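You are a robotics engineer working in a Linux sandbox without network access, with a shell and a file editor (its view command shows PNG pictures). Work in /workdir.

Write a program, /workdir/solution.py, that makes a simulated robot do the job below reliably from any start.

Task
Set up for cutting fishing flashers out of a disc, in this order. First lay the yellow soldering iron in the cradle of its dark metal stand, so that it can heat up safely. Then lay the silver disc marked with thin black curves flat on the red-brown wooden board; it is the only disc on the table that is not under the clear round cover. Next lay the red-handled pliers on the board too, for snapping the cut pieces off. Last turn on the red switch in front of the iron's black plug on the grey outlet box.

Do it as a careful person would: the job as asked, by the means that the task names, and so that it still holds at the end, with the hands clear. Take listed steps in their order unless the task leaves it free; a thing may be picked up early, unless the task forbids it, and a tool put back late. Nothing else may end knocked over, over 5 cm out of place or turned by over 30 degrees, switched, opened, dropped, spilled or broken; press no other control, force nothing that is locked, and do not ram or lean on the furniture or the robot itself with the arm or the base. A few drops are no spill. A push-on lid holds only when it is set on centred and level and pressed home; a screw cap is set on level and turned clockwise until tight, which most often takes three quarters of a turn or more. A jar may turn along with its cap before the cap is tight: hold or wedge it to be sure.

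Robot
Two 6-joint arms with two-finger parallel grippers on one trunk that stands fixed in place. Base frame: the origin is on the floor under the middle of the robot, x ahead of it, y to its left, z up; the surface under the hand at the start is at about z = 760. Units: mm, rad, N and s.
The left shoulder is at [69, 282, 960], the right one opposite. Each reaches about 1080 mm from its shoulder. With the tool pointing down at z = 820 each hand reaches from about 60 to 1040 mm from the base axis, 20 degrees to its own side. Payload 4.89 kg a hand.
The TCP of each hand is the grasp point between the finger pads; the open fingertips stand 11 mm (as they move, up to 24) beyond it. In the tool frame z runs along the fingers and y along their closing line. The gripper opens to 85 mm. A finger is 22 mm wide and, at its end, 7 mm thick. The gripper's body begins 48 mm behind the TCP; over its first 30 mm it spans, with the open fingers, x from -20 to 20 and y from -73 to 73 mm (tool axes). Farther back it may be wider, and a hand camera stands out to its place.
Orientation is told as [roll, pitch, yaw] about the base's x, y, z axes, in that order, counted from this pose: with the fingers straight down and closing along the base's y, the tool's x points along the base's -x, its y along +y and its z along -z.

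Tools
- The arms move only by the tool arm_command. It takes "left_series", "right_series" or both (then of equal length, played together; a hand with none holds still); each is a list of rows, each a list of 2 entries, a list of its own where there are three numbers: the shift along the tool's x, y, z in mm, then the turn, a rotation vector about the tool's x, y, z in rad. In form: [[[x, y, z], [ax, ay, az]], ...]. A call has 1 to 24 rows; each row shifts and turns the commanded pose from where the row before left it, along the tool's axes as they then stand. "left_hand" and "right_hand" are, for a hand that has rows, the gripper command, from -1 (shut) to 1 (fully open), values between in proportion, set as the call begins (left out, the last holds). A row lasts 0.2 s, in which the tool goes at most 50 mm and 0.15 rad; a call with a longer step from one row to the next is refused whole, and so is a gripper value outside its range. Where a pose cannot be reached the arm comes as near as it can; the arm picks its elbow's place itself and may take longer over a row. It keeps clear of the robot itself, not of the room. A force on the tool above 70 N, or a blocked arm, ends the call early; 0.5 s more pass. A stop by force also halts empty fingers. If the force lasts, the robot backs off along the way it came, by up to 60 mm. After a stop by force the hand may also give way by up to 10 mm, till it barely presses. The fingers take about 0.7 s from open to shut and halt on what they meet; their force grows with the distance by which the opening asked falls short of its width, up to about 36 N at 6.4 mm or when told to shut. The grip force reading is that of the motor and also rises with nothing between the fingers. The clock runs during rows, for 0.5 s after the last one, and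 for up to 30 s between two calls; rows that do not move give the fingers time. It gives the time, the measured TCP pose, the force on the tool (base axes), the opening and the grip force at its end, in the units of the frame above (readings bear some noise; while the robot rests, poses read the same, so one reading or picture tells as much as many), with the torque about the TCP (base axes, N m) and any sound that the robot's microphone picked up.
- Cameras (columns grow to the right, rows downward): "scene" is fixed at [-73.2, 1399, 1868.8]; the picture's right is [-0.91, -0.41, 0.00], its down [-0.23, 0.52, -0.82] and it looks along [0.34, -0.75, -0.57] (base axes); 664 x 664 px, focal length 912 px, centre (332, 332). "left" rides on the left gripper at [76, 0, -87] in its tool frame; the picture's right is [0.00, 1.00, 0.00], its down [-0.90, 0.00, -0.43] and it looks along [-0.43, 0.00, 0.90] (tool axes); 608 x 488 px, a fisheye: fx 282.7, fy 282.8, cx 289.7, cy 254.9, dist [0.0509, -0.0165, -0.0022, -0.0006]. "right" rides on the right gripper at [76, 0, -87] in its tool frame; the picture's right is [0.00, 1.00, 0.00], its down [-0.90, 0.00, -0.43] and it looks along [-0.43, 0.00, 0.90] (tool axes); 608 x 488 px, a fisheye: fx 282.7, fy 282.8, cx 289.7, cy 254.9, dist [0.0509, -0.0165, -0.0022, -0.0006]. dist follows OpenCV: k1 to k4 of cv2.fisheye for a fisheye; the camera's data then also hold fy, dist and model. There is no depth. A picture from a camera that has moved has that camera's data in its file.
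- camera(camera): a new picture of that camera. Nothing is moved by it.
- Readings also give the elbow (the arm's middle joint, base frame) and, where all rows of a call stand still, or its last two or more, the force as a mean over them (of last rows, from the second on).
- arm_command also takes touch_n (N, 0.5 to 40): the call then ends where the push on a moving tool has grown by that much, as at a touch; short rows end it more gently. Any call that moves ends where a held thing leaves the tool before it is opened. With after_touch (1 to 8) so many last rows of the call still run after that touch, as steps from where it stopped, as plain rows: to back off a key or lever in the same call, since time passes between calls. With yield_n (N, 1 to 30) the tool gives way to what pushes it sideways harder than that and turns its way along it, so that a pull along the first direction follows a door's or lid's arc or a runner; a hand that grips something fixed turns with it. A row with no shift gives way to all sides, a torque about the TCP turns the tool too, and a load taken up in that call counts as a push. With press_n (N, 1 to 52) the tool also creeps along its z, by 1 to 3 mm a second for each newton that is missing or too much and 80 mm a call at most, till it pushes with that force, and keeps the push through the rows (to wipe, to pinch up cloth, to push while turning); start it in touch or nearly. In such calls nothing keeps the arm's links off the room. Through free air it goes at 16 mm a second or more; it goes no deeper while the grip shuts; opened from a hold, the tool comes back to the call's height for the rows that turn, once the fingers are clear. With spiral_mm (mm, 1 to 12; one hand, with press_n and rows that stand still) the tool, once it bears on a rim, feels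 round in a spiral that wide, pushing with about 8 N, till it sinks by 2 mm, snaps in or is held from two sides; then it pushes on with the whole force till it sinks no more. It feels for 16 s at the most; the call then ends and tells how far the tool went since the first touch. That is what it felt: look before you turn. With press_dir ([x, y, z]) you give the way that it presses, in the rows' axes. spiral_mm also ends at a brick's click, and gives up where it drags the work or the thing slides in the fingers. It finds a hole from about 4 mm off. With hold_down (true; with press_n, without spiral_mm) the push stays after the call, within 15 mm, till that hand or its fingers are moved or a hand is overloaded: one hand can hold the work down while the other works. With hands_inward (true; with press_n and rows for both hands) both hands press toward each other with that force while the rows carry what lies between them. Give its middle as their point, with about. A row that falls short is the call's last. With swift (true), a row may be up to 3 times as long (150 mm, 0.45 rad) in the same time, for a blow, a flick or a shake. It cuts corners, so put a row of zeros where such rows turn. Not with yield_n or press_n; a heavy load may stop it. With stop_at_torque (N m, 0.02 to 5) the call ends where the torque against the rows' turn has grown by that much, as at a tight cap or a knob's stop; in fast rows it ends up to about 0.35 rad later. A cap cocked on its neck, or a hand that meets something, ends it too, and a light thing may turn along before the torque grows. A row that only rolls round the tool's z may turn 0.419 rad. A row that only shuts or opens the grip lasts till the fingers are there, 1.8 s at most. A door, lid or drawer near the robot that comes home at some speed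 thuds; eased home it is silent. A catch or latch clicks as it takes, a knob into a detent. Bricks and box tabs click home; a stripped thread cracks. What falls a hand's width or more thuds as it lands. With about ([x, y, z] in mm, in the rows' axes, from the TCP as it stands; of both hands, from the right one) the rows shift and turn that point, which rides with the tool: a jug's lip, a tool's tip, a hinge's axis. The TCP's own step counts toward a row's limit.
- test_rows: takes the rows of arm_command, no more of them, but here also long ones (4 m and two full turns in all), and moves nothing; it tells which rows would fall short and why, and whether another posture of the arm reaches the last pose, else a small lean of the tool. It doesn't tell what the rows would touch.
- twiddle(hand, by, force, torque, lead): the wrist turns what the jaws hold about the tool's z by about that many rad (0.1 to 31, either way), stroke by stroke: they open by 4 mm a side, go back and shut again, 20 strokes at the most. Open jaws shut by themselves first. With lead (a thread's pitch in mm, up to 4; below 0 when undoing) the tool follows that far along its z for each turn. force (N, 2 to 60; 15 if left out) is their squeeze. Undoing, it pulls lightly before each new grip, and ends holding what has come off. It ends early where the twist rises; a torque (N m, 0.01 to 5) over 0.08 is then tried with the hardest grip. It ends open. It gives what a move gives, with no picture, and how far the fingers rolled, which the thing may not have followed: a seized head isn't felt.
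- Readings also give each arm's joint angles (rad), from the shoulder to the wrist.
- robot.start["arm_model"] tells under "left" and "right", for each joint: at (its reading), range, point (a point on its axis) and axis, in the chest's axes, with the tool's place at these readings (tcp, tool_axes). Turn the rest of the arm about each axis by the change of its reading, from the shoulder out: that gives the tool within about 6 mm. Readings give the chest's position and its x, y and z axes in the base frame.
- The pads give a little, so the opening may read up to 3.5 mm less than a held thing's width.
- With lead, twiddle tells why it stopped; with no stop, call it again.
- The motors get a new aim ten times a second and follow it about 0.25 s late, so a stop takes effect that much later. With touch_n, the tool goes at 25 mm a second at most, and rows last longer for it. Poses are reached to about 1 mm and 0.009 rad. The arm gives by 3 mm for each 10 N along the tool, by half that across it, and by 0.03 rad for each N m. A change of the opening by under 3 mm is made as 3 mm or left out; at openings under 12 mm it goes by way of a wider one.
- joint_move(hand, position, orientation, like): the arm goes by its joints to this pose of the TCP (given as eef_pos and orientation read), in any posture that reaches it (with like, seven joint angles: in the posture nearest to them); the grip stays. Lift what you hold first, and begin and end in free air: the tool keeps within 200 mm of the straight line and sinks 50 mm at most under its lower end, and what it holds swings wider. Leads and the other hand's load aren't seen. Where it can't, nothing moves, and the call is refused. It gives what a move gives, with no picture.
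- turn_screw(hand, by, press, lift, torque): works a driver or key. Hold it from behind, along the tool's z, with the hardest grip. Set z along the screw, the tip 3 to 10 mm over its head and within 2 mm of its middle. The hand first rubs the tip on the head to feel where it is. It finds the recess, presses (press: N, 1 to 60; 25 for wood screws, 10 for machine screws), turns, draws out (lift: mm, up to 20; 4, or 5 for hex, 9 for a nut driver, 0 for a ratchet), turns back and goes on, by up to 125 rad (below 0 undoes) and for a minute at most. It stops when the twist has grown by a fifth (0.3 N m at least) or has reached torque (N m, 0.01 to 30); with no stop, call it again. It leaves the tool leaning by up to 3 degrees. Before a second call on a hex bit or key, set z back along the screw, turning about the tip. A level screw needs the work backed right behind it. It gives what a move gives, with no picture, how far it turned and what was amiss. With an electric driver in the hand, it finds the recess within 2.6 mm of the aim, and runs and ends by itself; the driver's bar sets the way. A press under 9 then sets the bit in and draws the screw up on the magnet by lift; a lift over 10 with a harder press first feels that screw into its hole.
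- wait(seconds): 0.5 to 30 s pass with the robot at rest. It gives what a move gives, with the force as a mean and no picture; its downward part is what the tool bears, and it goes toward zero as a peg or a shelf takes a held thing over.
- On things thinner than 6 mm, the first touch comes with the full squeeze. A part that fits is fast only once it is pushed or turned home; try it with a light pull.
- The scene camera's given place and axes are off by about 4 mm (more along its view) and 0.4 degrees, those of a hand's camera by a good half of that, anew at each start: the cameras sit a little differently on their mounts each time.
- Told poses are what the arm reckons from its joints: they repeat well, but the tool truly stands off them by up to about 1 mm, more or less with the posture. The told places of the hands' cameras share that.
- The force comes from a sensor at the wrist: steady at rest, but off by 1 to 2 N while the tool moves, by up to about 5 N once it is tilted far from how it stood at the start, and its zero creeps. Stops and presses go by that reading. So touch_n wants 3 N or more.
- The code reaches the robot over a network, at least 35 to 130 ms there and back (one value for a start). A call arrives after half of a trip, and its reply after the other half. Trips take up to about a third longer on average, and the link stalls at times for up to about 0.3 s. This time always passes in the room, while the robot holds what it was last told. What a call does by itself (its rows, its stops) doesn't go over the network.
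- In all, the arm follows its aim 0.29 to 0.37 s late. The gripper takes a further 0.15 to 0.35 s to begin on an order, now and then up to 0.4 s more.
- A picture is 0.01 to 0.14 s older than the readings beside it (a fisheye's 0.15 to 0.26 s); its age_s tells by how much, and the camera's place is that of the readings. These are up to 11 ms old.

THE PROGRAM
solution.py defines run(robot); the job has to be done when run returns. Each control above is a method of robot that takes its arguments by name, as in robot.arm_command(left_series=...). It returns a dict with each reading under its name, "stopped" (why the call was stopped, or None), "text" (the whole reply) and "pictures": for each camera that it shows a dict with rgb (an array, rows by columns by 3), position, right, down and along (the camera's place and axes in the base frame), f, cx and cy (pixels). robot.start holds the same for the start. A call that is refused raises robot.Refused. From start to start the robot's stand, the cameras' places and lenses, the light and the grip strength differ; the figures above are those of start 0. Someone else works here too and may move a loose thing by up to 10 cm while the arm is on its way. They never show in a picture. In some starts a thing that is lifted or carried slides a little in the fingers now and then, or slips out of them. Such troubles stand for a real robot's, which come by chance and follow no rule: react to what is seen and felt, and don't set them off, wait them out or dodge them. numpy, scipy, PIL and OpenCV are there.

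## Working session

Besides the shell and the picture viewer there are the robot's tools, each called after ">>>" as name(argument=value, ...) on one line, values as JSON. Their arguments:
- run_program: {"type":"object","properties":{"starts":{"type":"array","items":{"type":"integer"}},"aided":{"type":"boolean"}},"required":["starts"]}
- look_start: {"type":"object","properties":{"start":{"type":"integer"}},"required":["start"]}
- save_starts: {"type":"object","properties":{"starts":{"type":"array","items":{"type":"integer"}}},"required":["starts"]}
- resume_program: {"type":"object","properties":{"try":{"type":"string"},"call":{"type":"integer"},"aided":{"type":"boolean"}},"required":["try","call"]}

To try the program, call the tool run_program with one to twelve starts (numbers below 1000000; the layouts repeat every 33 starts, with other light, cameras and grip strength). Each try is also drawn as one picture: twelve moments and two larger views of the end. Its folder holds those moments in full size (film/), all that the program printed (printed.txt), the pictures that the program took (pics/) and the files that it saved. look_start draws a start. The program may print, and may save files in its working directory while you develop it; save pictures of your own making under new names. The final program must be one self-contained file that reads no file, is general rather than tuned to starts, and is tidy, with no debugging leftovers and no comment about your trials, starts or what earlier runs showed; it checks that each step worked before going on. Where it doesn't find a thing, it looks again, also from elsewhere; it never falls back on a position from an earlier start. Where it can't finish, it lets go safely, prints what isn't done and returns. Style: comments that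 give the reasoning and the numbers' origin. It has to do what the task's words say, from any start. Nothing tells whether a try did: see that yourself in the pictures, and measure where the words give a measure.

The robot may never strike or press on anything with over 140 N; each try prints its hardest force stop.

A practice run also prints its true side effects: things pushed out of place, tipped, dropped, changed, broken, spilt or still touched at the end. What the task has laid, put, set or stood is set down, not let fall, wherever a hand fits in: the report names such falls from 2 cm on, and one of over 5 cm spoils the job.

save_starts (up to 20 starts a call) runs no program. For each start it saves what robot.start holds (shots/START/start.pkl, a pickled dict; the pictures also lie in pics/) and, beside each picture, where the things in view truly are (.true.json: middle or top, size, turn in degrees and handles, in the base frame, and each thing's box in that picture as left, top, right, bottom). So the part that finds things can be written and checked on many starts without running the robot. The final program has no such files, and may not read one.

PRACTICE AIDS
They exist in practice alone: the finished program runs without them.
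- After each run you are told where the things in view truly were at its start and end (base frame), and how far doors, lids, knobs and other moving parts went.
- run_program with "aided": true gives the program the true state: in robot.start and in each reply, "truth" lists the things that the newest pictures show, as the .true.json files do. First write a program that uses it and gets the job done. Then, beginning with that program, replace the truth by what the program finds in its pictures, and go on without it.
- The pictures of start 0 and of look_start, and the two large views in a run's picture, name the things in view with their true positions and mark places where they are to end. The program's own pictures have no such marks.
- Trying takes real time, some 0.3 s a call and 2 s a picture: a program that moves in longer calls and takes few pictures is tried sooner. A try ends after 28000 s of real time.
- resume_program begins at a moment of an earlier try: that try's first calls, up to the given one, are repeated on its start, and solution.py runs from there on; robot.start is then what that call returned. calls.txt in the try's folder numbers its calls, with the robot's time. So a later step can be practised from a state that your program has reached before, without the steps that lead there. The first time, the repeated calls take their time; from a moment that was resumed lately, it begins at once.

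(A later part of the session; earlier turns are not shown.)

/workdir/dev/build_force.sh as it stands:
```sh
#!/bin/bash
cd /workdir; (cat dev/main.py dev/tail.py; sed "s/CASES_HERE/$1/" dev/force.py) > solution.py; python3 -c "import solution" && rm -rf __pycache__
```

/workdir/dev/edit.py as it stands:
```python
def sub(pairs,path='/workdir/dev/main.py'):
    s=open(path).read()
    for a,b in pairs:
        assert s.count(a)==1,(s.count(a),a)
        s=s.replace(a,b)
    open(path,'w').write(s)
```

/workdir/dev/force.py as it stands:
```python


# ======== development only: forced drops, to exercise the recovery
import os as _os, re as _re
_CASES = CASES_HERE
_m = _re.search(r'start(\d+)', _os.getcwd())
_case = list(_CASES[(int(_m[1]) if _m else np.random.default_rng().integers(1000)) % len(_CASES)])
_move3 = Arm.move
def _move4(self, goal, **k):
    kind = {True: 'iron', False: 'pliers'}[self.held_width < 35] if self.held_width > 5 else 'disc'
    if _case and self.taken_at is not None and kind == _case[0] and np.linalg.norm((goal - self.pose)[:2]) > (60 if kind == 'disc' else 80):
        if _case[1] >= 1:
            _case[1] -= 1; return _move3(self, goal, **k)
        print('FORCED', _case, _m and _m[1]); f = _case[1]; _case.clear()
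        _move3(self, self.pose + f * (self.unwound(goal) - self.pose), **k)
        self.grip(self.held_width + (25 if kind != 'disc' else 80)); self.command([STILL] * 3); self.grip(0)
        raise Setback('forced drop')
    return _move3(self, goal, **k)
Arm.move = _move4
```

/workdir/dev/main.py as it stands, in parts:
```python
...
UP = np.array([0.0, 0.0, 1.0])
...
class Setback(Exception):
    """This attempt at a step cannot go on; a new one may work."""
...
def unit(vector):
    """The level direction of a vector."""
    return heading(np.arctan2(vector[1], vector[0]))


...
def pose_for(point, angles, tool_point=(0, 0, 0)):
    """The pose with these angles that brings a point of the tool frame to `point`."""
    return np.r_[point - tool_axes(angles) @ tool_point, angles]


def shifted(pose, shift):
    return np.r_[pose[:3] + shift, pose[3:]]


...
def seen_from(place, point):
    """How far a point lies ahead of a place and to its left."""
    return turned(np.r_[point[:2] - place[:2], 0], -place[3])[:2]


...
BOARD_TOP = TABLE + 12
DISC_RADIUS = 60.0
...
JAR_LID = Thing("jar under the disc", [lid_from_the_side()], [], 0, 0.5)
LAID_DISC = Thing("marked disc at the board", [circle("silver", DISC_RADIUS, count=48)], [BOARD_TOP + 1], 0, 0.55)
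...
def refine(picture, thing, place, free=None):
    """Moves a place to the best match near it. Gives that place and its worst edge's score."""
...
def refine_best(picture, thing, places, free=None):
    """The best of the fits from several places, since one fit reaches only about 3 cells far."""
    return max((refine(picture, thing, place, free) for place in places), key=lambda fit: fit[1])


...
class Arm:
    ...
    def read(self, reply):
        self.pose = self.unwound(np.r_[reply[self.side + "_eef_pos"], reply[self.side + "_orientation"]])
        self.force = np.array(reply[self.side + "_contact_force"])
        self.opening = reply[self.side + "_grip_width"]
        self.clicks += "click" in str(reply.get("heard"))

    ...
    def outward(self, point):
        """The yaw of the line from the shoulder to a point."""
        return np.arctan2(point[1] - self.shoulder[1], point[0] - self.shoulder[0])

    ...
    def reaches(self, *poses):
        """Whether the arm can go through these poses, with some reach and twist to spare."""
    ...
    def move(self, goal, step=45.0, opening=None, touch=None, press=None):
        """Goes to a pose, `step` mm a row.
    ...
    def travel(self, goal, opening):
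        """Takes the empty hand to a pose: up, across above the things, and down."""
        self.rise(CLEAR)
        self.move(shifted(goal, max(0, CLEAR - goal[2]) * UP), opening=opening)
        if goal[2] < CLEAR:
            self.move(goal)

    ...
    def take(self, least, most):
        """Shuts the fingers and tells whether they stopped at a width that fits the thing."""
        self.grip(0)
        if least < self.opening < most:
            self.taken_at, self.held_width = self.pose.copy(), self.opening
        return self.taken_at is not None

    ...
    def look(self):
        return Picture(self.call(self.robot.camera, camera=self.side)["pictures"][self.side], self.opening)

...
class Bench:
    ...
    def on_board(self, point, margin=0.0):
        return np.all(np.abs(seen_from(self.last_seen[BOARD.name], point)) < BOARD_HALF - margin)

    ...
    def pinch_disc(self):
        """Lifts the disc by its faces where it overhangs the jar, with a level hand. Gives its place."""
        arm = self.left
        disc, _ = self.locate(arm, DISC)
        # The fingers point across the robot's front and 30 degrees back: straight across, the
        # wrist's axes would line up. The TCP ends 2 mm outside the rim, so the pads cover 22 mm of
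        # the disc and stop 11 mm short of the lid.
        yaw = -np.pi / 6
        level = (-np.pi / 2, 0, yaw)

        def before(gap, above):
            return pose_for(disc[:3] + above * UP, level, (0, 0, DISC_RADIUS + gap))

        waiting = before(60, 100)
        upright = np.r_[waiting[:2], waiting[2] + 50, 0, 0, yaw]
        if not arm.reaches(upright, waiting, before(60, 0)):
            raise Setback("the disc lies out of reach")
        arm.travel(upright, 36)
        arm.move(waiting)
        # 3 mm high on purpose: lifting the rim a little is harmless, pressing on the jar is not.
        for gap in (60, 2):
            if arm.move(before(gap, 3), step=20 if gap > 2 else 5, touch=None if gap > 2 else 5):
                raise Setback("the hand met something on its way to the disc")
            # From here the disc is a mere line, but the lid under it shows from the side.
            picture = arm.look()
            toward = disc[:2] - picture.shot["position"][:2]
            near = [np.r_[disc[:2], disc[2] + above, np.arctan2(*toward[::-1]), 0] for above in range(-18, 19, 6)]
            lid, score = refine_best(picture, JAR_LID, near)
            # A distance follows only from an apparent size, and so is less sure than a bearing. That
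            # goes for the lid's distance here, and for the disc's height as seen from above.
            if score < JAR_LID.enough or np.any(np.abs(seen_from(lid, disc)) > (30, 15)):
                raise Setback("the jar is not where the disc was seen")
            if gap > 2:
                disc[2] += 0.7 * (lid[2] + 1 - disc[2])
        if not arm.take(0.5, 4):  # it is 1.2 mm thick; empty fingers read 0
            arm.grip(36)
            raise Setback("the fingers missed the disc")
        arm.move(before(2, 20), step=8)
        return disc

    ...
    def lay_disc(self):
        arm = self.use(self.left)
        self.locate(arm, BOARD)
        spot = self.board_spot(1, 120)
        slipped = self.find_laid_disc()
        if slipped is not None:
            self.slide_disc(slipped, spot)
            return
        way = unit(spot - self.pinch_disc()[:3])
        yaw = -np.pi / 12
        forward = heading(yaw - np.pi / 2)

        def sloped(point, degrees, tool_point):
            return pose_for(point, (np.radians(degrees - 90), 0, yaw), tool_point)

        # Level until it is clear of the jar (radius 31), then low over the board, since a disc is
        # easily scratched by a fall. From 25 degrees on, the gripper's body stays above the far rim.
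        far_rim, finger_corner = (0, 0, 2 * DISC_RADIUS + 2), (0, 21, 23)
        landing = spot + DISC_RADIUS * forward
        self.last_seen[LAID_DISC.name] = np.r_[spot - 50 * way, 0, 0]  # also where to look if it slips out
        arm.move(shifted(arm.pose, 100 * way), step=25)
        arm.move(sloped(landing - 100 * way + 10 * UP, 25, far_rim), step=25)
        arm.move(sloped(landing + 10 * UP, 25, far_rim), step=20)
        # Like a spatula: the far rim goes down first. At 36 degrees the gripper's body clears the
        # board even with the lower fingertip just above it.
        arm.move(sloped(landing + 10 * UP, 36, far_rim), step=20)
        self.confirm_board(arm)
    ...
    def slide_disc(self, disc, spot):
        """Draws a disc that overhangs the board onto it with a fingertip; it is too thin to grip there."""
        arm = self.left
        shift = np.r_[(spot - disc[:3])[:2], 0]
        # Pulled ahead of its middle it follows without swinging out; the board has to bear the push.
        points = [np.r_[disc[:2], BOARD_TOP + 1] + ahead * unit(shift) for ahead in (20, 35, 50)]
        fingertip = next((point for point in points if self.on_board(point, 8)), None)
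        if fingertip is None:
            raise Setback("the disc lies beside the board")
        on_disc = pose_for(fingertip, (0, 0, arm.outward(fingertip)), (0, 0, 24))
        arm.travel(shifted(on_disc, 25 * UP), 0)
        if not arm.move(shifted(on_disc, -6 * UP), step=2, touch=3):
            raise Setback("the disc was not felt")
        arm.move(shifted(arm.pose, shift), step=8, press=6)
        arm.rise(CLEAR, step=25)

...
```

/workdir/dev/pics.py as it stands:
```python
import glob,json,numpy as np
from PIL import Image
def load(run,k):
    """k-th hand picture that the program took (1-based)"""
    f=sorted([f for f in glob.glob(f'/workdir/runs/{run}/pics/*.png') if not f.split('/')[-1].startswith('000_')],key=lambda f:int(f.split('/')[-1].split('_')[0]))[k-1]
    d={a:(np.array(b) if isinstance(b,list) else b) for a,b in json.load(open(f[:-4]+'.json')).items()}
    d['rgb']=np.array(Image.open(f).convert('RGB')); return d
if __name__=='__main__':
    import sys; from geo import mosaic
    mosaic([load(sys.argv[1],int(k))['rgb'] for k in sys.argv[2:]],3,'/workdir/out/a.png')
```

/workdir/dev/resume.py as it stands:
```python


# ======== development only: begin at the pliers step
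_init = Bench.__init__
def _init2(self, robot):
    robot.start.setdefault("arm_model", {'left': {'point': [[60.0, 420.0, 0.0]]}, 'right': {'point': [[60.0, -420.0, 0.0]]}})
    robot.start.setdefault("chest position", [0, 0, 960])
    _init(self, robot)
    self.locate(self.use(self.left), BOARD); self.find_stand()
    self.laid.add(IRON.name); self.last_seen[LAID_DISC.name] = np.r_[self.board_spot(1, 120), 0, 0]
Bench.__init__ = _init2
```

View /workdir/out/a.png

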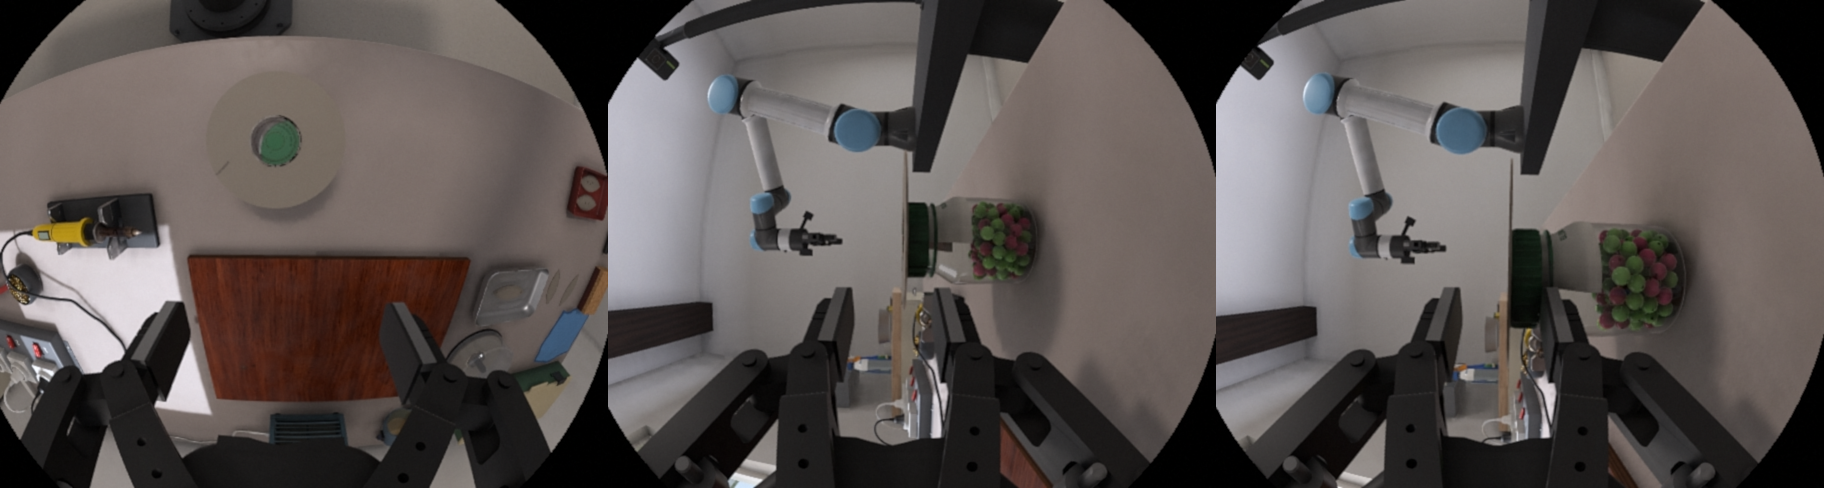

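```bash
cd /workdir && for s in 1 2; do echo == $s; grep -A28 "grip 81" runs/027_start$s/log.txt | cut -c1-190; done; python3 - <<'E'
import glob,re,numpy as np
# lid distance error at far and near view
for k in (0,1):
    out=[]
    for f in sorted(glob.glob('runs/02[356]_*/log.txt')+glob.glob('runs/019_*/log.txt')):
        L=open(f).read().split('\n')
        idx=[i for i,l in enumerate(L) if 'refine jar' in l and 'PICTURE' in L[i-1]]
        if len(idx)<2: continue
        i=idx[k]; best=max(L[i:i+7],key=lambda l:float(l.split('s=')[1]))
        a,b=[np.array(x,float) for x in re.findall(r'\[(-?[\d.]+) (-?[\d.]+) (-?[\d.]+)',best)]
        out.append((b-a)[:2]@[0.5,0.866])
    print(np.round(sorted(out),1))
E
```

```text
== 1
  82.8 L grip 81.2 -> 81.6 F [ 1.9  0.8 -0.8] 
  86.0 L grip 0 -> 0.0 F [ 2.3  0.8 -0.6] 
  86.9 L grip 0 -> 0.0 F [ 2.1  0.7 -0.6] 
  88.7 L move [526.6 440.8 863.2] [-81.1   0.2 -24.9] {'step': 15} err [ 0.3 -0.1  0. ] F [ 1.9  1.1 -0.5] w 0.0 el 1.55  
  90.2 L move [526.9 440.7 920. ] [-81.1   0.2 -24.9] {'step': 25} err [-0.1  0.  -0.1] F [ 2.   0.9 -1. ] w 0.0 el 1.53  
  94.0 L move [631.3 389.4 935. ] [0. 0. 0.] {'opening': 85.0} err [ 0.1 -0.4  0.4] F [-0.2  0.6  0.2] w 84.8 el 1.81  
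  94.0 L PICTURE 14 w 84.8
  94.0   refine marked disc at the board [575.3 389.4 772.0 0.0deg] -> [580.3 394.4 762.0 0.0deg] s=0.00
  94.0   search marked disc at the board 130 [464.6 343.6 768.5 0.0deg] s=0.89
  96.2 L move [ 691.3  333.6 1105. ] [0. 0. 0.] {'opening': 85.0} err [-0.  -0.2 -0.6] F [-0.2  0.9 -0.4] w 84.8 el 1.30  
  96.2 L PICTURE 15 w 84.8
  96.2   search wooden board 130 [648.8 333.0 772.0 89.9deg] s=0.94
  98.8 L move [520.5 343.6 931.5] [0. 0. 0.] {'opening': 85.0} err [ 0.7 -0.1 -0.3] F [ 0.9  0.2 -0.2] w 84.8 el 2.10  
  98.8 L PICTURE 16 w 84.8
  98.8   refine marked disc at the board [464.6 343.6 768.5 0.0deg] -> [464.8 342.0 768.4 0.0deg] s=0.92
 100.8 L move [510.2 362.9 920. ] [ 0.   0.  -7.2] {'opening': 0} err [-0.6 -0.   0.2] F [0.2 0.3 0.2] w 0.0 el 2.15  
 102.3 L move [510.2 362.9 822. ] [ 0.   0.  -7.2] {} err [-0.7  0.7 -0.2] F [0.2 0.4 0.4] w 0.0 el 2.26  
 106.0 L move [510.2 362.9 791. ] [ 0.   0.  -7.2] {'step': 2, 'touch': 3} err [0.1 0.8 6.1] F [ 0.6 -0.1  1.1] w 0.0 el 2.28  stopped in row 15 (left hand): the force on the tool changed by
 111.3 L move [664.5 434.7 797.1] [-0.2  0.1 -7.1] {'step': 8, 'press': 6} err [ 0.8 -0.1 -1.2] F [-1.5 -1.   3.9] w 0.0 el 1.83  
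 113.2 L move [665.3 434.6 920. ] [-0.3  0.1 -7.1] {'step': 25} err [ 0.4 -0.8 -1. ] F [ 0.4  0.5 -0.1] w 0.0 el 1.73  
 115.0 L move [520.7 342.  931.4] [0. 0. 0.] {'opening': 85.0} err [-0.2  0.3 -0.7] F [ 0.6  0.4 -0.1] w 85.2 el 2.10  
 115.0 L PICTURE 17 w 85.2
 115.0   refine marked disc at the board [464.8 342.0 768.4 0.0deg] -> [451.8 330.8 763.7 0.0deg] s=0.13
 115.0   search marked disc at the board 130 [592.3 402.0 775.9 0.0deg] s=1.00
 117.3 L move [ 691.2  333.  1105. ] [0. 0. 0.] {'opening': 85.0} err [-0.8  0.5  0.8] F [-0.5  0.3 -0.3] w 85.2 el 1.30  
 117.3 L PICTURE 18 w 85.2
 117.3   search wooden board 130 [657.6 339.4 772.0 87.6deg] s=0.99
 120.0 L move [ 420.  480. 1050.] [0. 0. 0.] {'opening': 85.0} err [-0.4 -0.8 -1.6] F [0.5 0.  0.4] w 85.2 el 2.10  
 122.8 R move [ 711.8 -270.  1129.8] [  0.  -11.5   0. ] {'opening': 85.0} err [ 0.   0.  -0.4] F [-0.5 -0.6 -0.4] w 85.2 el 1.34  
== 2
  82.1 L grip 81.2 -> 82.2 F [ 1.1 -1.4 -1.5] 
  85.5 L grip 0 -> 0.0 F [ 1.1 -1.6 -1.1] 
  86.3 L grip 0 -> 0.0 F [ 1.3 -1.5 -1.6] 
  88.0 L move [635.8 351.1 862.4] [-75.1  -0.1 -20.8] {'step': 15} err [-0.1  0.1 -0.1] F [ 1.1 -2.5 -1.3] w 0.0 el 1.38  
  89.5 L move [635.7 351.2 920. ] [-75.1  -0.1 -20.8] {'step': 25} err [ 0.  -0.2  0.6] F [ 1.  -1.9 -1.8] w 0.0 el 1.35  
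  92.8 L move [728.  288.9 935. ] [0. 0. 0.] {'opening': 85.0} err [-0.  -0.4 -0.2] F [ 0.2  0.2 -0.3] w 85.2 el 1.46  
  92.8 L PICTURE 14 w 85.2
  92.8   refine marked disc at the board [672.0 288.9 772.0 0.0deg] -> [679.5 296.4 757.0 0.0deg] s=0.00
  92.8   search marked disc at the board 130 [570.1 233.3 779.5 0.0deg] s=0.85
  95.1 L move [ 698.5  246.1 1126.5] [  0.  -14.3 -15.2] {'opening': 85.0} err [ 0.  -0.4 -0.5] F [ 0.7 -0.3  0.1] w 85.2 el 1.43  
  95.1 L PICTURE 15 w 85.2
  95.1   search wooden board 130 [745.3 234.1 772.0 90.1deg] s=0.86
  97.5 L move [626.  233.3 942.5] [0. 0. 0.] {'opening': 85.0} err [-1.2  0.2  0.7] F [ 0.7 -0.1 -0.5] w 85.2 el 1.73  
  97.5 L PICTURE 16 w 85.2
  97.5   refine marked disc at the board [570.1 233.3 779.5 0.0deg] -> [570.6 230.6 774.1 0.0deg] s=0.93
  99.8 L move [613.9 255.6 920. ] [  0.    0.  -16.5] {'opening': 0} err [ 0.8 -0.1 -0.7] F [ 0.5  0.  -0.4] w 0.0 el 1.81  
 101.3 L move [613.9 255.6 822. ] [  0.    0.  -16.5] {} err [-0.3  0.3  0.2] F [0.3 0.5 0.1] w 0.0 el 1.91  
 105.0 L move [613.9 255.6 791. ] [  0.    0.  -16.5] {'step': 2, 'touch': 3} err [ 0.1 -0.   5.9] F [0.6 0.  0.6] w 0.0 el 1.92  stopped in row 16 (left hand): the force on the tool changed
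 110.1 L move [758.6 339.  796.9] [ -0.3   0.1 -16.6] {'step': 8, 'press': 6} err [-0.2  0.3 -1.5] F [-1.6 -2.   4.8] w 0.0 el 1.51  
 112.0 L move [758.4 339.3 920. ] [ -0.4   0.1 -16.6] {'step': 25} err [-0.1  0.6 -1. ] F [ 0.4  0.7 -0.7] w 0.0 el 1.41  
 113.7 L move [626.6 230.6 937.1] [0. 0. 0.] {'opening': 85.0} err [ 0.5 -0.1 -0.4] F [ 0.9  0.4 -0.4] w 85.2 el 1.74  
 113.7 L PICTURE 17 w 85.2
 113.7   refine marked disc at the board [570.6 230.6 774.1 0.0deg] -> [567.9 229.2 780.1 0.0deg] s=0.11
 113.7   search marked disc at the board 130 [692.5 297.5 774.1 0.0deg] s=1.00
 115.9 L move [ 698.3  246.8 1126.5] [  0.  -14.3 -15.2] {'opening': 85.0} err [ 0.9 -0.2  0.2] F [ 0.7 -0.6  0. ] w 85.2 el 1.42  
 115.9 L PICTURE 18 w 85.2
 115.9   search wooden board 130 [749.7 236.8 772.0 89.1deg] s=0.95
 118.9 L move [ 420.  480. 1050.] [0. 0. 0.] {'opening': 85.0} err [ 0.1 -0.6 -0.3] F [ 1.1 -0.1 -0.4] w 85.2 el 2.09  
 121.7 R move [ 711.8 -270.  1129.8] [  0.  -11.5   0. ] {'opening': 85.0} err [ 0.4  0.6 -0.5] F [-0.5 -0.2 -0.7] w 85.2 el 1.33  
[-10.7  -8.7  -8.5  -7.8  -7.1  -6.7  -6.2  -6.1  -6.1  -5.8  -5.3  -5.2
  -3.4  -2.8  -1.8  -1.7  -1.6  -1.5  -1.4  -0.7  -0.4  -0.3   0.2   1.5
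   2.4   3.9   4.1   4.6   4.7   5.7   6.3]
[-8.1 -5.5 -5.4 -5.3 -3.7 -3.1 -3.1 -3.  -2.8 -2.8 -1.9 -1.7 -1.1 -0.5
  0.3  0.6  1.1  1.3  1.5  2.2  2.4  2.7  2.8  2.8  3.3  3.6  4.1  5.8
  8.5  9.2  9.5]
```

```bash
cd /workdir && python3 - <<'E'
import sys; sys.path.insert(0,'dev')
from edit import sub
s=open('dev/main.py').read()
a=s.index('        # The fingers point across the robot\'s front and 30 degrees back')
b=s.index('        if not arm.take(0.5, 4):')
new='''        # The fingers point across the robot's front and 30 degrees back: straight across, the
        # wrist's axes would line up.
        yaw = -np.pi / 6

        def before(gap, above):
            return pose_for(disc[:3] + above * UP, (-np.pi / 2, 0, yaw), (0, 0, DISC_RADIUS + gap))

        def approach(gap, **options):
            """Brings the TCP to `gap` outside the rim and gives the place of the lid under the disc."""
            # 3 mm high on purpose: lifting the rim a little is harmless, pressing on the jar is not.
            if arm.move(before(gap, 3), **options):
                raise Setback("the hand met something on its way to the disc")
            picture = arm.look()  # from here the disc is a mere line, but the lid shows from the side
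            toward = disc[:2] - picture.shot["position"][:2]
            near = [np.r_[disc[:2], disc[2] + above, np.arctan2(*toward[::-1]), 0] for above in range(-18, 19, 6)]
            lid, score = refine_best(picture, JAR_LID, near)
            # A distance follows only from an apparent size, and so is less sure than a bearing. That
            # goes for the lid's distance here, and for the disc's height as seen from above.
            if score < JAR_LID.enough or np.any(np.abs(seen_from(lid, disc)) > (30, 15)):
                raise Setback("the jar is not where the disc was seen")
            return lid

        waiting = before(60, 100)
        upright = np.r_[waiting[:2], waiting[2] + 50, 0, 0, yaw]
        if not arm.reaches(upright, waiting, before(60, 0)):
            raise Setback("the disc lies out of reach")
        arm.travel(upright, 36)
        arm.move(waiting)
        jar = approach(60, step=20)
        disc[2] += 0.7 * (jar[2] + 1 - disc[2])
        # At a gap of 2 mm the pads cover 22 mm of the disc and stop 11 mm short of the lid. A disc
        # that lies off the jar's middle leaves less room, and is gripped less deep.
        approach(np.clip(seen_from(jar, disc)[0] - 2, 2, 14), step=5, touch=5)
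'''
open('dev/main.py','w').write(s[:a]+new+s[b:])
sub([
("        arm.move(before(2, 20), step=8)\n","        arm.move(shifted(arm.pose, 17 * UP), step=8)\n"),
("""        way = unit(spot - self.pinch_disc()[:3])
        yaw = -np.pi / 12
""","""        disc = self.pinch_disc()
        far_rim = (0, 0, np.linalg.norm((disc - arm.pose[:5])[:2]) + DISC_RADIUS)  # tool frame
        finger_corner = (0, 21, 23)  # the lowest edge of the lower finger when it is 26 mm open
        way = unit(spot - disc[:3])
        yaw = -np.pi / 12
"""),
("        far_rim, finger_corner = (0, 0, 2 * DISC_RADIUS + 2), (0, 21, 23)\n",""),
("""        shift = np.r_[(spot - disc[:3])[:2], 0]
""","""        way = unit(spot - disc[:3])
"""),
("ahead * unit(shift) for","ahead * way for"),
("""        arm.move(shifted(arm.pose, shift), step=8, press=6)
""","""        # The disc lags by a fifth, so a longer stroke would take the fingertip off it.
        arm.move(shifted(arm.pose, min(np.linalg.norm(spot - disc[:3]), 100) * way), step=8, press=6)
"""),
("np.linalg.norm((disc - arm.pose[:5])[:2])","np.linalg.norm(disc[:2] - arm.pose[:2])"),
])
E
dev/build_force.sh "[('disc',0.12),('disc',1.35),('disc',1.6),('disc',1.95),('disc',2.5)]"; grep -n "def pinch_disc" -A140 dev/main.py | sed -n 45,125p
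```

```text
730-        """The point `inset` in from both edges at the board's near left (1) or right (-1) corner."""
731-        board = self.last_seen[BOARD.name]
732-        local = np.sign(seen_from(board, board[:2] + [-1, side])) * (BOARD_HALF - inset)
733-        return board[:3] + turned(np.r_[local, 0], board[3])
734-
735-    def confirm_board(self, arm):
736-        """From just above it a third of the board's outline shows, which scores 0.5 in its place."""
737-        if match(arm.look(), BOARD, self.last_seen[BOARD.name], 20)[0] < 0.3:
738-            raise Setback("the board has been moved")
739-
740-    def lay_disc(self):
741-        arm = self.use(self.left)
742-        self.locate(arm, BOARD)
743-        spot = self.board_spot(1, 120)
744-        slipped = self.find_laid_disc()
745-        if slipped is not None:
746-            self.slide_disc(slipped, spot)
747-            return
748-        disc = self.pinch_disc()
749-        far_rim = (0, 0, np.linalg.norm(disc[:2] - arm.pose[:2]) + DISC_RADIUS)  # tool frame
750-        finger_corner = (0, 21, 23)  # the lowest edge of the lower finger when it is 26 mm open
751-        way = unit(spot - disc[:3])
752-        yaw = -np.pi / 12
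753-        forward = heading(yaw - np.pi / 2)
754-
755-        def sloped(point, degrees, tool_point):
756-            return pose_for(point, (np.radians(degrees - 90), 0, yaw), tool_point)
757-
758-        # Level until it is clear of the jar (radius 31), then low over the board, since a disc is
759-        # easily scratched by a fall. From 25 degrees on, the gripper's body stays above the far rim.
760-        landing = spot + DISC_RADIUS * forward
761-        self.last_seen[LAID_DISC.name] = np.r_[spot - 50 * way, 0, 0]  # also where to look if it slips out
762-        arm.move(shifted(arm.pose, 100 * way), step=25)
763-        arm.move(sloped(landing - 100 * way + 10 * UP, 25, far_rim), step=25)
764-        arm.move(sloped(landing + 10 * UP, 25, far_rim), step=20)
765-        # Like a spatula: the far rim goes down first. At 36 degrees the gripper's body clears the
766-        # board even with the lower fingertip just above it.
767-        arm.move(sloped(landing + 10 * UP, 36, far_rim), step=20)
768-        self.confirm_board(arm)
769-        arm.move(sloped(landing + 2 * UP, 36, far_rim), step=2, touch=4)
770-        # The near rim now rests on the lower finger, which lowers it and slides out from under it.
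771-        arm.release(26)
772-        arm.move(sloped(spot - 42 * forward + 3 * UP, 36, finger_corner), step=6)
773-        arm.move(sloped(spot - 52 * forward + 3 * UP, 50, finger_corner), step=15)
774-        arm.move(shifted(arm.pose, -30 * forward), step=6)
775-        arm.rise(CLEAR)
776-
777-    def slide_disc(self, disc, spot):
778-        """Draws a disc that overhangs the board onto it with a fingertip; it is too thin to grip there."""
779-        arm = self.left
780-        way = unit(spot - disc[:3])
781-        # Pulled ahead of its middle it follows without swinging out; the board has to bear the push.
782-        points = [np.r_[disc[:2], BOARD_TOP + 1] + ahead * way for ahead in (20, 35, 50)]
783-        fingertip = next((point for point in points if self.on_board(point, 8)), None)
784-        if fingertip is None:
785-            raise Setback("the disc lies beside the board")
786-        on_disc = pose_for(fingertip, (0, 0, arm.outward(fingertip)), (0, 0, 24))
787-        arm.travel(shifted(on_disc, 25 * UP), 0)
788-        if not arm.move(shifted(on_disc, -6 * UP), step=2, touch=3):
789-            raise Setback("the disc was not felt")
790-        # The disc lags by a fifth, so a longer stroke would take the fingertip off it.
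791-        arm.move(shifted(arm.pose, min(np.linalg.norm(spot - disc[:3]), 100) * way), step=8, press=6)
792-        arm.rise(CLEAR, step=25)
793-
794-    def find_laid_disc(self):
795-        """The disc's place on or at the board, or None; until it has been carried there, without looking."""
796-        if LAID_DISC.name not in self.last_seen:
797-            return None
798-        expected = self.last_seen[LAID_DISC.name]
799-        disc = follow(self.use(self.left).look_at(expected), LAID_DISC, expected)
800-        if disc is None or disc[2] > BOARD_TOP + 40:  # any higher, it is back on its jar
801-            return None
802-        self.last_seen[LAID_DISC.name] = disc
803-        return disc
804-
805-    def disc_on_board(self):
806-        disc = self.find_laid_disc()
807-        return disc is not None and self.on_board(disc, DISC_RADIUS) and abs(disc[2] - BOARD_TOP) < 15
808-
809-    # ---- the pliers
810-
```

>>> run_program(starts=[1,3,4])

```text
start 1: the program ran to its end; ended at 138 s after 114 calls; force stops 0; side effects: board was pushed out of place; picture: runs/028_start1/film.png
truly, at the start (base frame, mm): soldering iron middle [662.0, 103.0, 782.0], turned -90.0 degrees; iron stand cradle top [450.0, -10.0, 784.0], turned -90.0 degrees; marked disc middle [360.0, 270.0, 847.0], turned -90.0 degrees; teak board middle [650.0, 335.0, 766.0], turned -90.0 degrees; pliers middle [573.0, -393.0, 768.0], turned -72.0 degrees; first outlet switch middle [701.0, -247.0, 802.0], turned to -14.0 degrees (shut -14.0, open 14.0); brass wool middle [555.0, -215.0, 785.0], turned -70.0 degrees; tip cleaner pot middle [555.0, -215.0, 779.0], turned -70.0 degrees; bead jar lid middle [360.0, 270.0, 839.0], turned -90.0 degrees;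 second outlet switch middle [701.0, -350.0, 802.0], turned to -14.0 degrees (shut -14.0, open 14.0); soldering iron plug middle [775.0, -247.0, 827.0], turned -90.0 degrees; fume fan plug middle [775.0, -350.0, 827.0], turned -90.0 degrees; bead jar middle [360.0, 270.0, 801.0], turned -90.0 degrees; third outlet switch middle [701.0, -453.0, 802.0], turned to -14.0 degrees (shut -14.0, open 14.0); iron stand middle [450.0, 0.0, 787.0], turned -90.0 degrees; dusty carbon filter middle [869.0, 310.0, 854.0], turned -90.0 degrees
truly, at the end (base frame, mm): soldering iron middle [450.0, -17.0, 801.0], turned -90.0 degrees; iron stand cradle top [450.0, -10.0, 784.0], turned -90.0 degrees; marked disc middle [444.0, 403.0, 761.0], turned -103.0 degrees; teak board middle [709.0, 354.0, 766.0], turned -93.0 degrees; pliers middle [573.0, -393.0, 768.0], turned -72.0 degrees; first outlet switch middle [701.0, -247.0, 802.0], turned to -14.0 degrees (shut -14.0, open 14.0); bead jar lid middle [360.0, 270.0, 839.0], turned -90.0 degrees; bead jar middle [360.0, 270.0, 801.0], turned -90.0 degrees; steel dish middle [565.0, 650.0, 771.0], turned -87.0 degrees; pierced flasher leaf middle [566.0, 650.0, 765.0], turned -85.0 degrees; third outlet switch middle [701.0, -453.0, 802.0], turned to -14.0 degrees (shut -14.0, open 14.0); second outlet switch middle [701.0, -350.0, 802.0], turned to -14.0 degrees (shut -14.0, open 14.0); brass wool middle [556.0, -215.0, 785.0], turned -71.0 degrees; tip cleaner pot middle [555.0, -215.0, 779.0], turned -70.0 degrees; spindle cover middle [715.0, 635.0, 788.0], turned -90.0 degrees; spoilt leaf middle [389.0, 800.0, 765.0], turned 103.0 degrees
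truly, parts that move: first outlet switch turns from -14 (shut) to 14 (open) degrees: -14 at the start, -14 to -14 on the way, -14 at the end; second outlet switch turns from -14 (shut) to 14 (open) degrees: -14 at the start, -14 to -14 on the way, -14 at the end; third outlet switch turns from -14 (shut) to 14 (open) degrees: -14 at the start, -14 to -14 on the way, -14 at the end; fume fan switch turns from -14 (shut) to 14 (open) degrees: -14 at the start, -14 to -14 on the way, -14 at the end
FORCED ['disc', 0.3500000000000001] 1
Setback while trying to lay the disc on the board: forced drop.
Setback while trying to lay the disc on the board: the disc lies beside the board.
Setback while trying to lay the disc on the board: the disc lies beside the board.
Setback while trying to lay the disc on the board: the disc lies beside the board.
Setback while trying to lay the disc on the board: the disc lies beside the board.
Not done: lay the disc on the board; lay the pliers on the board; turn on the iron's switch.

start 3: the program ran to its end; ended at 509 s after 253 calls; force stops 0; side effects: none; picture: runs/028_start3/film.png
truly, at the start (base frame, mm): soldering iron middle [812.0, 53.0, 782.0], turned -90.0 degrees; iron stand cradle top [600.0, -60.0, 784.0], turned -90.0 degrees; marked disc middle [510.0, 220.0, 847.0], turned -90.0 degrees; teak board middle [800.0, 285.0, 766.0], turned -90.0 degrees; pliers middle [723.0, -443.0, 768.0], turned -72.0 degrees; first outlet switch middle [851.0, -297.0, 802.0], turned to -14.0 degrees (shut -14.0, open 14.0); bead jar lid middle [510.0, 220.0, 839.0], turned -90.0 degrees; bead jar middle [510.0, 220.0, 801.0], turned -90.0 degrees; brass wool middle [705.0, -265.0, 785.0], turned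 -70.0 degrees; tip cleaner pot middle [705.0, -265.0, 779.0], turned -70.0 degrees; second outlet switch middle [851.0, -400.0, 802.0], turned to -14.0 degrees (shut -14.0, open 14.0); soldering iron plug middle [925.0, -297.0, 827.0], turned -90.0 degrees; fume fan plug middle [925.0, -400.0, 827.0], turned -90.0 degrees; third outlet switch middle [851.0, -503.0, 802.0], turned to -14.0 degrees (shut -14.0, open 14.0); iron stand middle [600.0, -50.0, 787.0], turned -90.0 degrees
truly, at the end (base frame, mm): soldering iron middle [600.0, -65.0, 801.0], turned -90.0 degrees; iron stand cradle top [600.0, -60.0, 784.0], turned -90.0 degrees; marked disc middle [763.0, 347.0, 773.0], turned -74.0 degrees; teak board middle [800.0, 285.0, 766.0], turned -90.0 degrees; pliers middle [746.0, 193.0, 780.0], turned -136.0 degrees; first outlet switch middle [853.0, -297.0, 802.0], turned to 14.0 degrees (shut -14.0, open 14.0); bead jar lid middle [510.0, 220.0, 839.0], turned -90.0 degrees; bead jar middle [510.0, 220.0, 801.0], turned -90.0 degrees; steel dish middle [715.0, 600.0, 771.0], turned -87.0 degrees; pierced flasher leaf middle [716.0, 600.0, 765.0], turned -85.0 degrees; brass wool middle [705.0, -265.0, 785.0], turned -70.0 degrees
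truly, parts that move: first outlet switch turns from -14 (shut) to 14 (open) degrees: -14 at the start, -14 to 14 on the way, 14 at the end; second outlet switch turns from -14 (shut) to 14 (open) degrees: -14 at the start, -14 to -14 on the way, -14 at the end; third outlet switch turns from -14 (shut) to 14 (open) degrees: -14 at the start, -14 to -14 on the way, -14 at the end; fume fan switch turns from -14 (shut) to 14 (open) degrees: -14 at the start, -14 to -14 on the way, -14 at the end
Setback while trying to lay the iron in its stand: it slipped out of the fingers.
FORCED ['disc', 0.95] 3
Setback while trying to lay the disc on the board: forced drop.
Setback while trying to lay the pliers on the board: it slipped out of the fingers.
Setback while trying to lay the pliers on the board: it slipped out of the fingers.
All done.

start 4: the program ran to its end; ended at 264 s after 148 calls; force stops 0; side effects: none; picture: runs/028_start4/film.png
truly, at the start (base frame, mm): soldering iron middle [762.0, 53.0, 782.0], turned -90.0 degrees; iron stand cradle top [550.0, -60.0, 784.0], turned -90.0 degrees; marked disc middle [460.0, 220.0, 847.0], turned -90.0 degrees; teak board middle [750.0, 285.0, 766.0], turned -90.0 degrees; pliers middle [673.0, -443.0, 768.0], turned -72.0 degrees; first outlet switch middle [801.0, -297.0, 802.0], turned to -14.0 degrees (shut -14.0, open 14.0); brass wool middle [655.0, -265.0, 785.0], turned -70.0 degrees; tip cleaner pot middle [655.0, -265.0, 779.0], turned -70.0 degrees; bead jar lid middle [460.0, 220.0, 839.0], turned -90.0 degrees; second outlet switch middle [801.0, -400.0, 802.0], turned to -14.0 degrees (shut -14.0, open 14.0); bead jar middle [460.0, 220.0, 801.0], turned -90.0 degrees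; soldering iron plug middle [875.0, -297.0, 827.0], turned -90.0 degrees; fume fan plug middle [875.0, -400.0, 827.0], turned -90.0 degrees; third outlet switch middle [801.0, -503.0, 802.0], turned to -14.0 degrees (shut -14.0, open 14.0); iron stand middle [550.0, -50.0, 787.0], turned -90.0 degrees; dusty carbon filter middle [969.0, 260.0, 854.0], turned -90.0 degrees
truly, at the end (base frame, mm): soldering iron middle [550.0, -69.0, 801.0], turned -90.0 degrees; iron stand cradle top [550.0, -60.0, 784.0], turned -90.0 degrees; marked disc middle [714.0, 346.0, 773.0], turned -75.0 degrees; teak board middle [750.0, 285.0, 766.0], turned -90.0 degrees; pliers middle [699.0, 192.0, 780.0], turned -135.0 degrees; first outlet switch middle [803.0, -297.0, 802.0], turned to 14.0 degrees (shut -14.0, open 14.0); bead jar lid middle [460.0, 220.0, 839.0], turned -90.0 degrees; bead jar middle [460.0, 220.0, 801.0], turned -90.0 degrees; steel dish middle [665.0, 600.0, 771.0], turned -87.0 degrees; red scrap tray middle [470.0, 750.0, 771.0], turned -90.0 degrees; pierced flasher leaf middle [666.0, 600.0, 765.0], turned -85.0 degrees; brass wool middle [656.0, -266.0, 785.0], turned -71.0 degrees; tip cleaner pot middle [655.0, -265.0, 779.0], turned -70.0 degrees
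truly, parts that move: first outlet switch turns from -14 (shut) to 14 (open) degrees: -14 at the start, -14 to 14 on the way, 14 at the end; second outlet switch turns from -14 (shut) to 14 (open) degrees: -14 at the start, -14 to -14 on the way, -14 at the end; third outlet switch turns from -14 (shut) to 14 (open) degrees: -14 at the start, -14 to -14 on the way, -14 at the end; fume fan switch turns from -14 (shut) to 14 (open) degrees: -14 at the start, -14 to -14 on the way, -14 at the end; right tackle box latch turns from 0 (shut) to 80 (open) degrees: -0 at the start, -0 to -0 on the way, -0 at the end
FORCED ['disc', 0.5] 4
Setback while trying to lay the disc on the board: forced drop.
All done.
```

```bash
cd /workdir && grep -A52 "grip 81" runs/028_start1/log.txt | cut -c1-190; python3 dev/pics.py 028_start1 16 17 19
```

```text
  77.3 L grip 81.2 -> 81.6 F [ 1.9  0.9 -0.7] 
  80.5 L grip 0 -> 0.0 F [ 2.   0.8 -0.6] 
  81.4 L grip 0 -> 0.0 F [ 1.7  0.7 -0.7] 
  83.1 L move [527.2 441.4 863.8] [-81.4   0.2 -24.7] {'step': 15} err [-0.4  0.1 -0.3] F [ 2.   0.8 -0.7] w 0.0 el 1.55  
  84.7 L move [526.8 441.5 920. ] [-81.4   0.2 -24.7] {'step': 25} err [-0.3 -0.3 -0.3] F [ 2.4  0.7 -1.1] w 0.0 el 1.53  
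  88.4 L move [631.6 389.6 935. ] [0. 0. 0.] {'opening': 85.0} err [ 0.1 -0.5  0.6] F [-0.3  0.3 -0.4] w 84.8 el 1.81  
  88.4 L PICTURE 14 w 84.8
  88.4   refine marked disc at the board [575.6 389.6 772.0 0.0deg] -> [580.6 394.6 762.0 0.0deg] s=0.00
  88.4   search marked disc at the board 130 [462.7 349.3 767.8 0.0deg] s=0.93
  90.6 L move [ 691.5  333.7 1105. ] [0. 0. 0.] {'opening': 85.0} err [-0.8 -0.1  0. ] F [0.  0.8 0.1] w 84.8 el 1.31  
  90.6 L PICTURE 15 w 84.8
  90.6   search wooden board 130 [649.0 333.5 772.0 89.9deg] s=0.95
  93.0 L move [518.7 349.3 930.8] [0. 0. 0.] {'opening': 85.0} err [-0.5  0.6  0.2] F [0.3 0.5 0. ] w 84.8 el 2.11  
  93.0 L PICTURE 16 w 84.8
  93.0   refine marked disc at the board [462.7 349.3 767.8 0.0deg] -> [463.3 348.8 768.5 0.0deg] s=0.92
  95.0 L move [509.4 368.  920. ] [ 0.   0.  -6.6] {'opening': 0} err [0.4 0.3 0. ] F [0.2 0.2 0.1] w 0.0 el 2.15  
  96.5 L move [509.4 368.  822. ] [ 0.   0.  -6.6] {} err [-0.3  0.7  0.3] F [-0.1  0.4  0.6] w 0.0 el 2.27  
 100.2 L move [509.4 368.  791. ] [ 0.   0.  -6.6] {'step': 2, 'touch': 3} err [-0.4 -0.3  4.8] F [-0.2  0.2  1.2] w 0.0 el 2.29  stopped in row 16 (left hand): the force on the tool changed
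 103.7 L move [601.3 406.1 795.8] [ 0.   0.1 -6.8] {'step': 8, 'press': 6} err [-0.4 -0.3  0.1] F [-4.3 -1.9  7.7] w 0.0 el 2.03  
 105.7 L move [600.9 405.8 920. ] [-0.1  0.1 -6.9] {'step': 25} err [ 0.7  0.6 -2.2] F [ 0.2  0.2 -0.3] w 0.0 el 1.92  
 106.8 L move [601.6 406.4 920. ] [ 0.   0.1 -6.8] {} err [ 0.  -0.4  0.4] F [-0.1  0.6 -0.3] w 0.0 el 1.92  
 108.3 L move [519.2 348.8 931.5] [0. 0. 0.] {'opening': 85.0} err [-0.1  1.   0.3] F [ 0.4  0.6 -0.2] w 85.2 el 2.10  
 108.3 L PICTURE 17 w 85.2
 108.3   refine marked disc at the board [463.3 348.8 768.5 0.0deg] -> [465.9 348.9 768.7 0.0deg] s=0.05
 108.3   search marked disc at the board 130 [443.8 403.3 757.0 0.0deg] s=0.99
 110.8 L move [ 691.4  333.5 1105. ] [0. 0. 0.] {'opening': 85.0} err [-0.2  0.1  0.4] F [-0.2  0.1 -0.2] w 85.2 el 1.30  
 110.8 L PICTURE 18 w 85.2
 110.8   search wooden board 130 [707.3 352.8 772.0 86.6deg] s=0.99
 112.7 L move [ 658.9  357.8 1126.5] [  0.  -14.3  -5.9] {'opening': 85.0} err [-0.1 -0.  -0.3] F [ 0.   0.1 -0.3] w 85.2 el 1.60  
 112.7 L PICTURE 19 w 85.2
 112.7   search wooden board 130 [706.8 353.2 772.0 86.4deg] s=0.98
 115.2 L move [499.8 403.3 920. ] [0. 0. 0.] {'opening': 85.0} err [-0.1 -0.   0.1] F [ 0.2 -0.1  0.2] w 85.2 el 2.18  
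 115.2 L PICTURE 20 w 85.2
 115.2   refine marked disc at the board [443.8 403.3 757.0 0.0deg] -> [443.9 403.1 757.6 0.0deg] s=0.99
 116.5 L move [499.8 403.1 920.6] [0. 0. 0.] {'opening': 85.0} err [ 0.1  0.2 -0.5] F [-0.1  0.   0.3] w 85.2 el 2.18  
 116.5 L PICTURE 21 w 85.2
 116.5   refine marked disc at the board [443.9 403.1 757.6 0.0deg] -> [444.0 403.3 757.6 0.0deg] s=0.99
 118.8 L move [ 658.4  358.2 1126.5] [  0.  -14.3  -5.9] {'opening': 85.0} err [-0.3  0.7  1. ] F [-0.1  0.2 -0.6] w 85.2 el 1.60  
 118.8 L PICTURE 22 w 85.2
 118.8   search wooden board 130 [707.9 352.8 772.0 86.5deg] s=0.98
 121.3 L move [500.  403.3 920.6] [0. 0. 0.] {'opening': 85.0} err [ 0.  -0.5 -1.1] F [0.6 0.2 0.1] w 85.2 el 2.19  
 121.3 L PICTURE 23 w 85.2
 121.3   refine marked disc at the board [444.0 403.3 757.6 0.0deg] -> [444.0 403.3 757.4 0.0deg] s=0.99
 122.6 L move [500.  403.3 920.4] [0. 0. 0.] {'opening': 85.0} err [0.4 0.7 0.1] F [ 0.   0.2 -0.1] w 85.2 el 2.19  
 122.6 L PICTURE 24 w 85.2
 122.6   refine marked disc at the board [444.0 403.3 757.4 0.0deg] -> [443.8 403.3 757.6 0.0deg] s=0.99
 125.0 L move [ 659.5  357.8 1126.5] [  0.  -14.3  -5.9] {'opening': 85.0} err [ 1.2 -2.2 -0.9] F [ 0.1  0.8 -0.2] w 85.2 el 1.59  
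 125.0 L PICTURE 25 w 85.2
 125.0   search wooden board 130 [707.6 353.2 772.0 86.5deg] s=0.98
 127.5 L move [499.8 403.3 920.6] [0. 0. 0.] {'opening': 85.0} err [-0.8  0.1  0. ] F [0.3 0.4 0.2] w 85.2 el 2.18  
 127.5 L PICTURE 26 w 85.2
 127.5   refine marked disc at the board [443.8 403.3 757.6 0.0deg] -> [443.7 402.9 757.5 0.0deg] s=0.99
 128.8 L move [499.6 402.9 920.5] [0. 0. 0.] {'opening': 85.0} err [ 0.9  0.  -0.1] F [ 0.2  0.9 -0.1] w 85.2 el 2.18  
```

View /workdir/out/a.png

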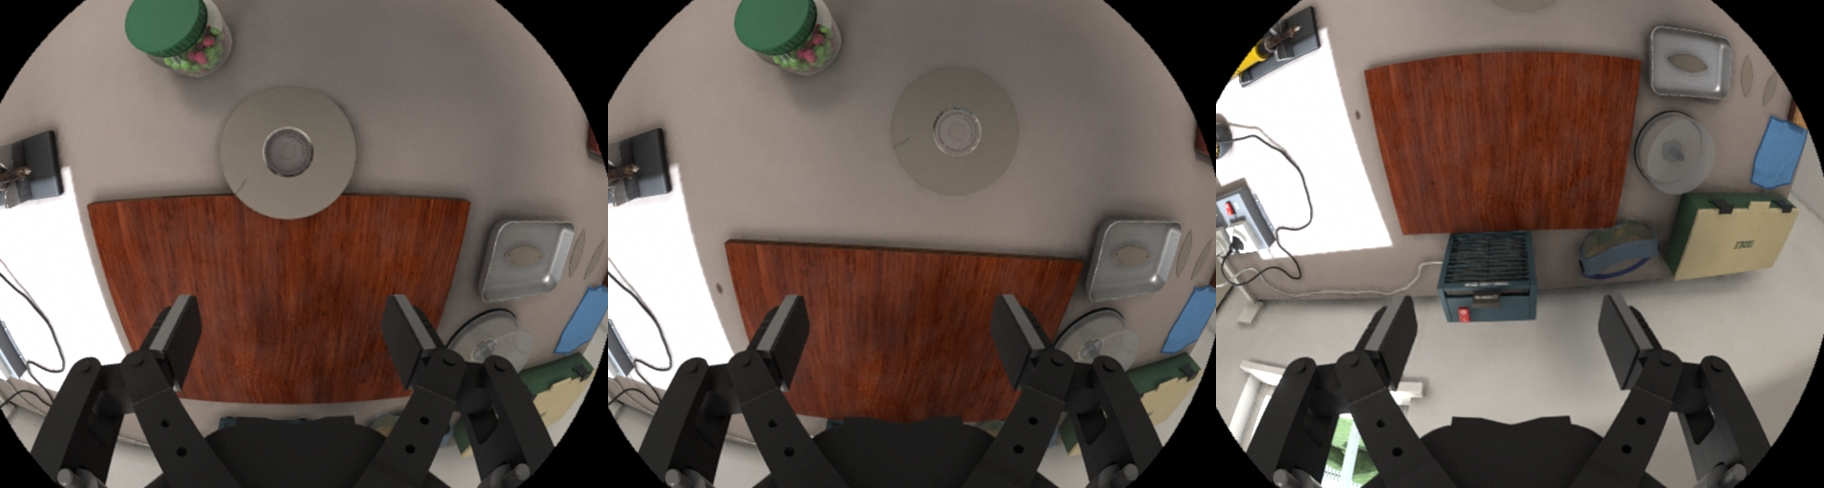

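```bash
cd /workdir && python3 - <<'E'
import sys; sys.path.insert(0,'dev')
from edit import sub
sub([
("""        # Pulled ahead of its middle it follows without swinging out; the board has to bear the push.
        points = [np.r_[disc[:2], BOARD_TOP + 1] + ahead * way for ahead in (20, 35, 50)]
        fingertip = next((point for point in points if self.on_board(point, 8)), None)
""","""        # Pulled ahead of its middle it follows without swinging out. The fingertip (22 mm) has to be
        # over the board and short of the rim, where it would flick the disc away.
        points = [np.r_[disc[:2], BOARD_TOP + 1] + ahead * way for ahead in (20, 30, 40)]
        fingertip = next((point for point in points if self.on_board(point + 11 * way, 8)), None)
"""),
("""        if not arm.move(shifted(on_disc, -6 * UP), step=2, touch=3):
            raise Setback("the disc was not felt")
""","""        touched = arm.move(shifted(on_disc, -6 * UP), step=2, touch=3)
        if not touched or refine(arm.look(), LAID_DISC, disc)[1] < LAID_DISC.enough:
            raise Setback("the disc is not under the fingertip")
"""),
("(0, 0, arm.outward(fingertip)), (0, 0, 24))","(0, 0, np.arctan2(way[1], way[0])), (0, 0, 24))"),
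])
E
cat dev/main.py dev/tail.py dev/resume.py > solution.py; grep -n "84.7 s\|83.1 s" runs/028_start1/calls.txt
```

```text
54:54 83.1 s arm_command
55:55 84.7 s arm_command
56:56 84.7 s test_rows
```

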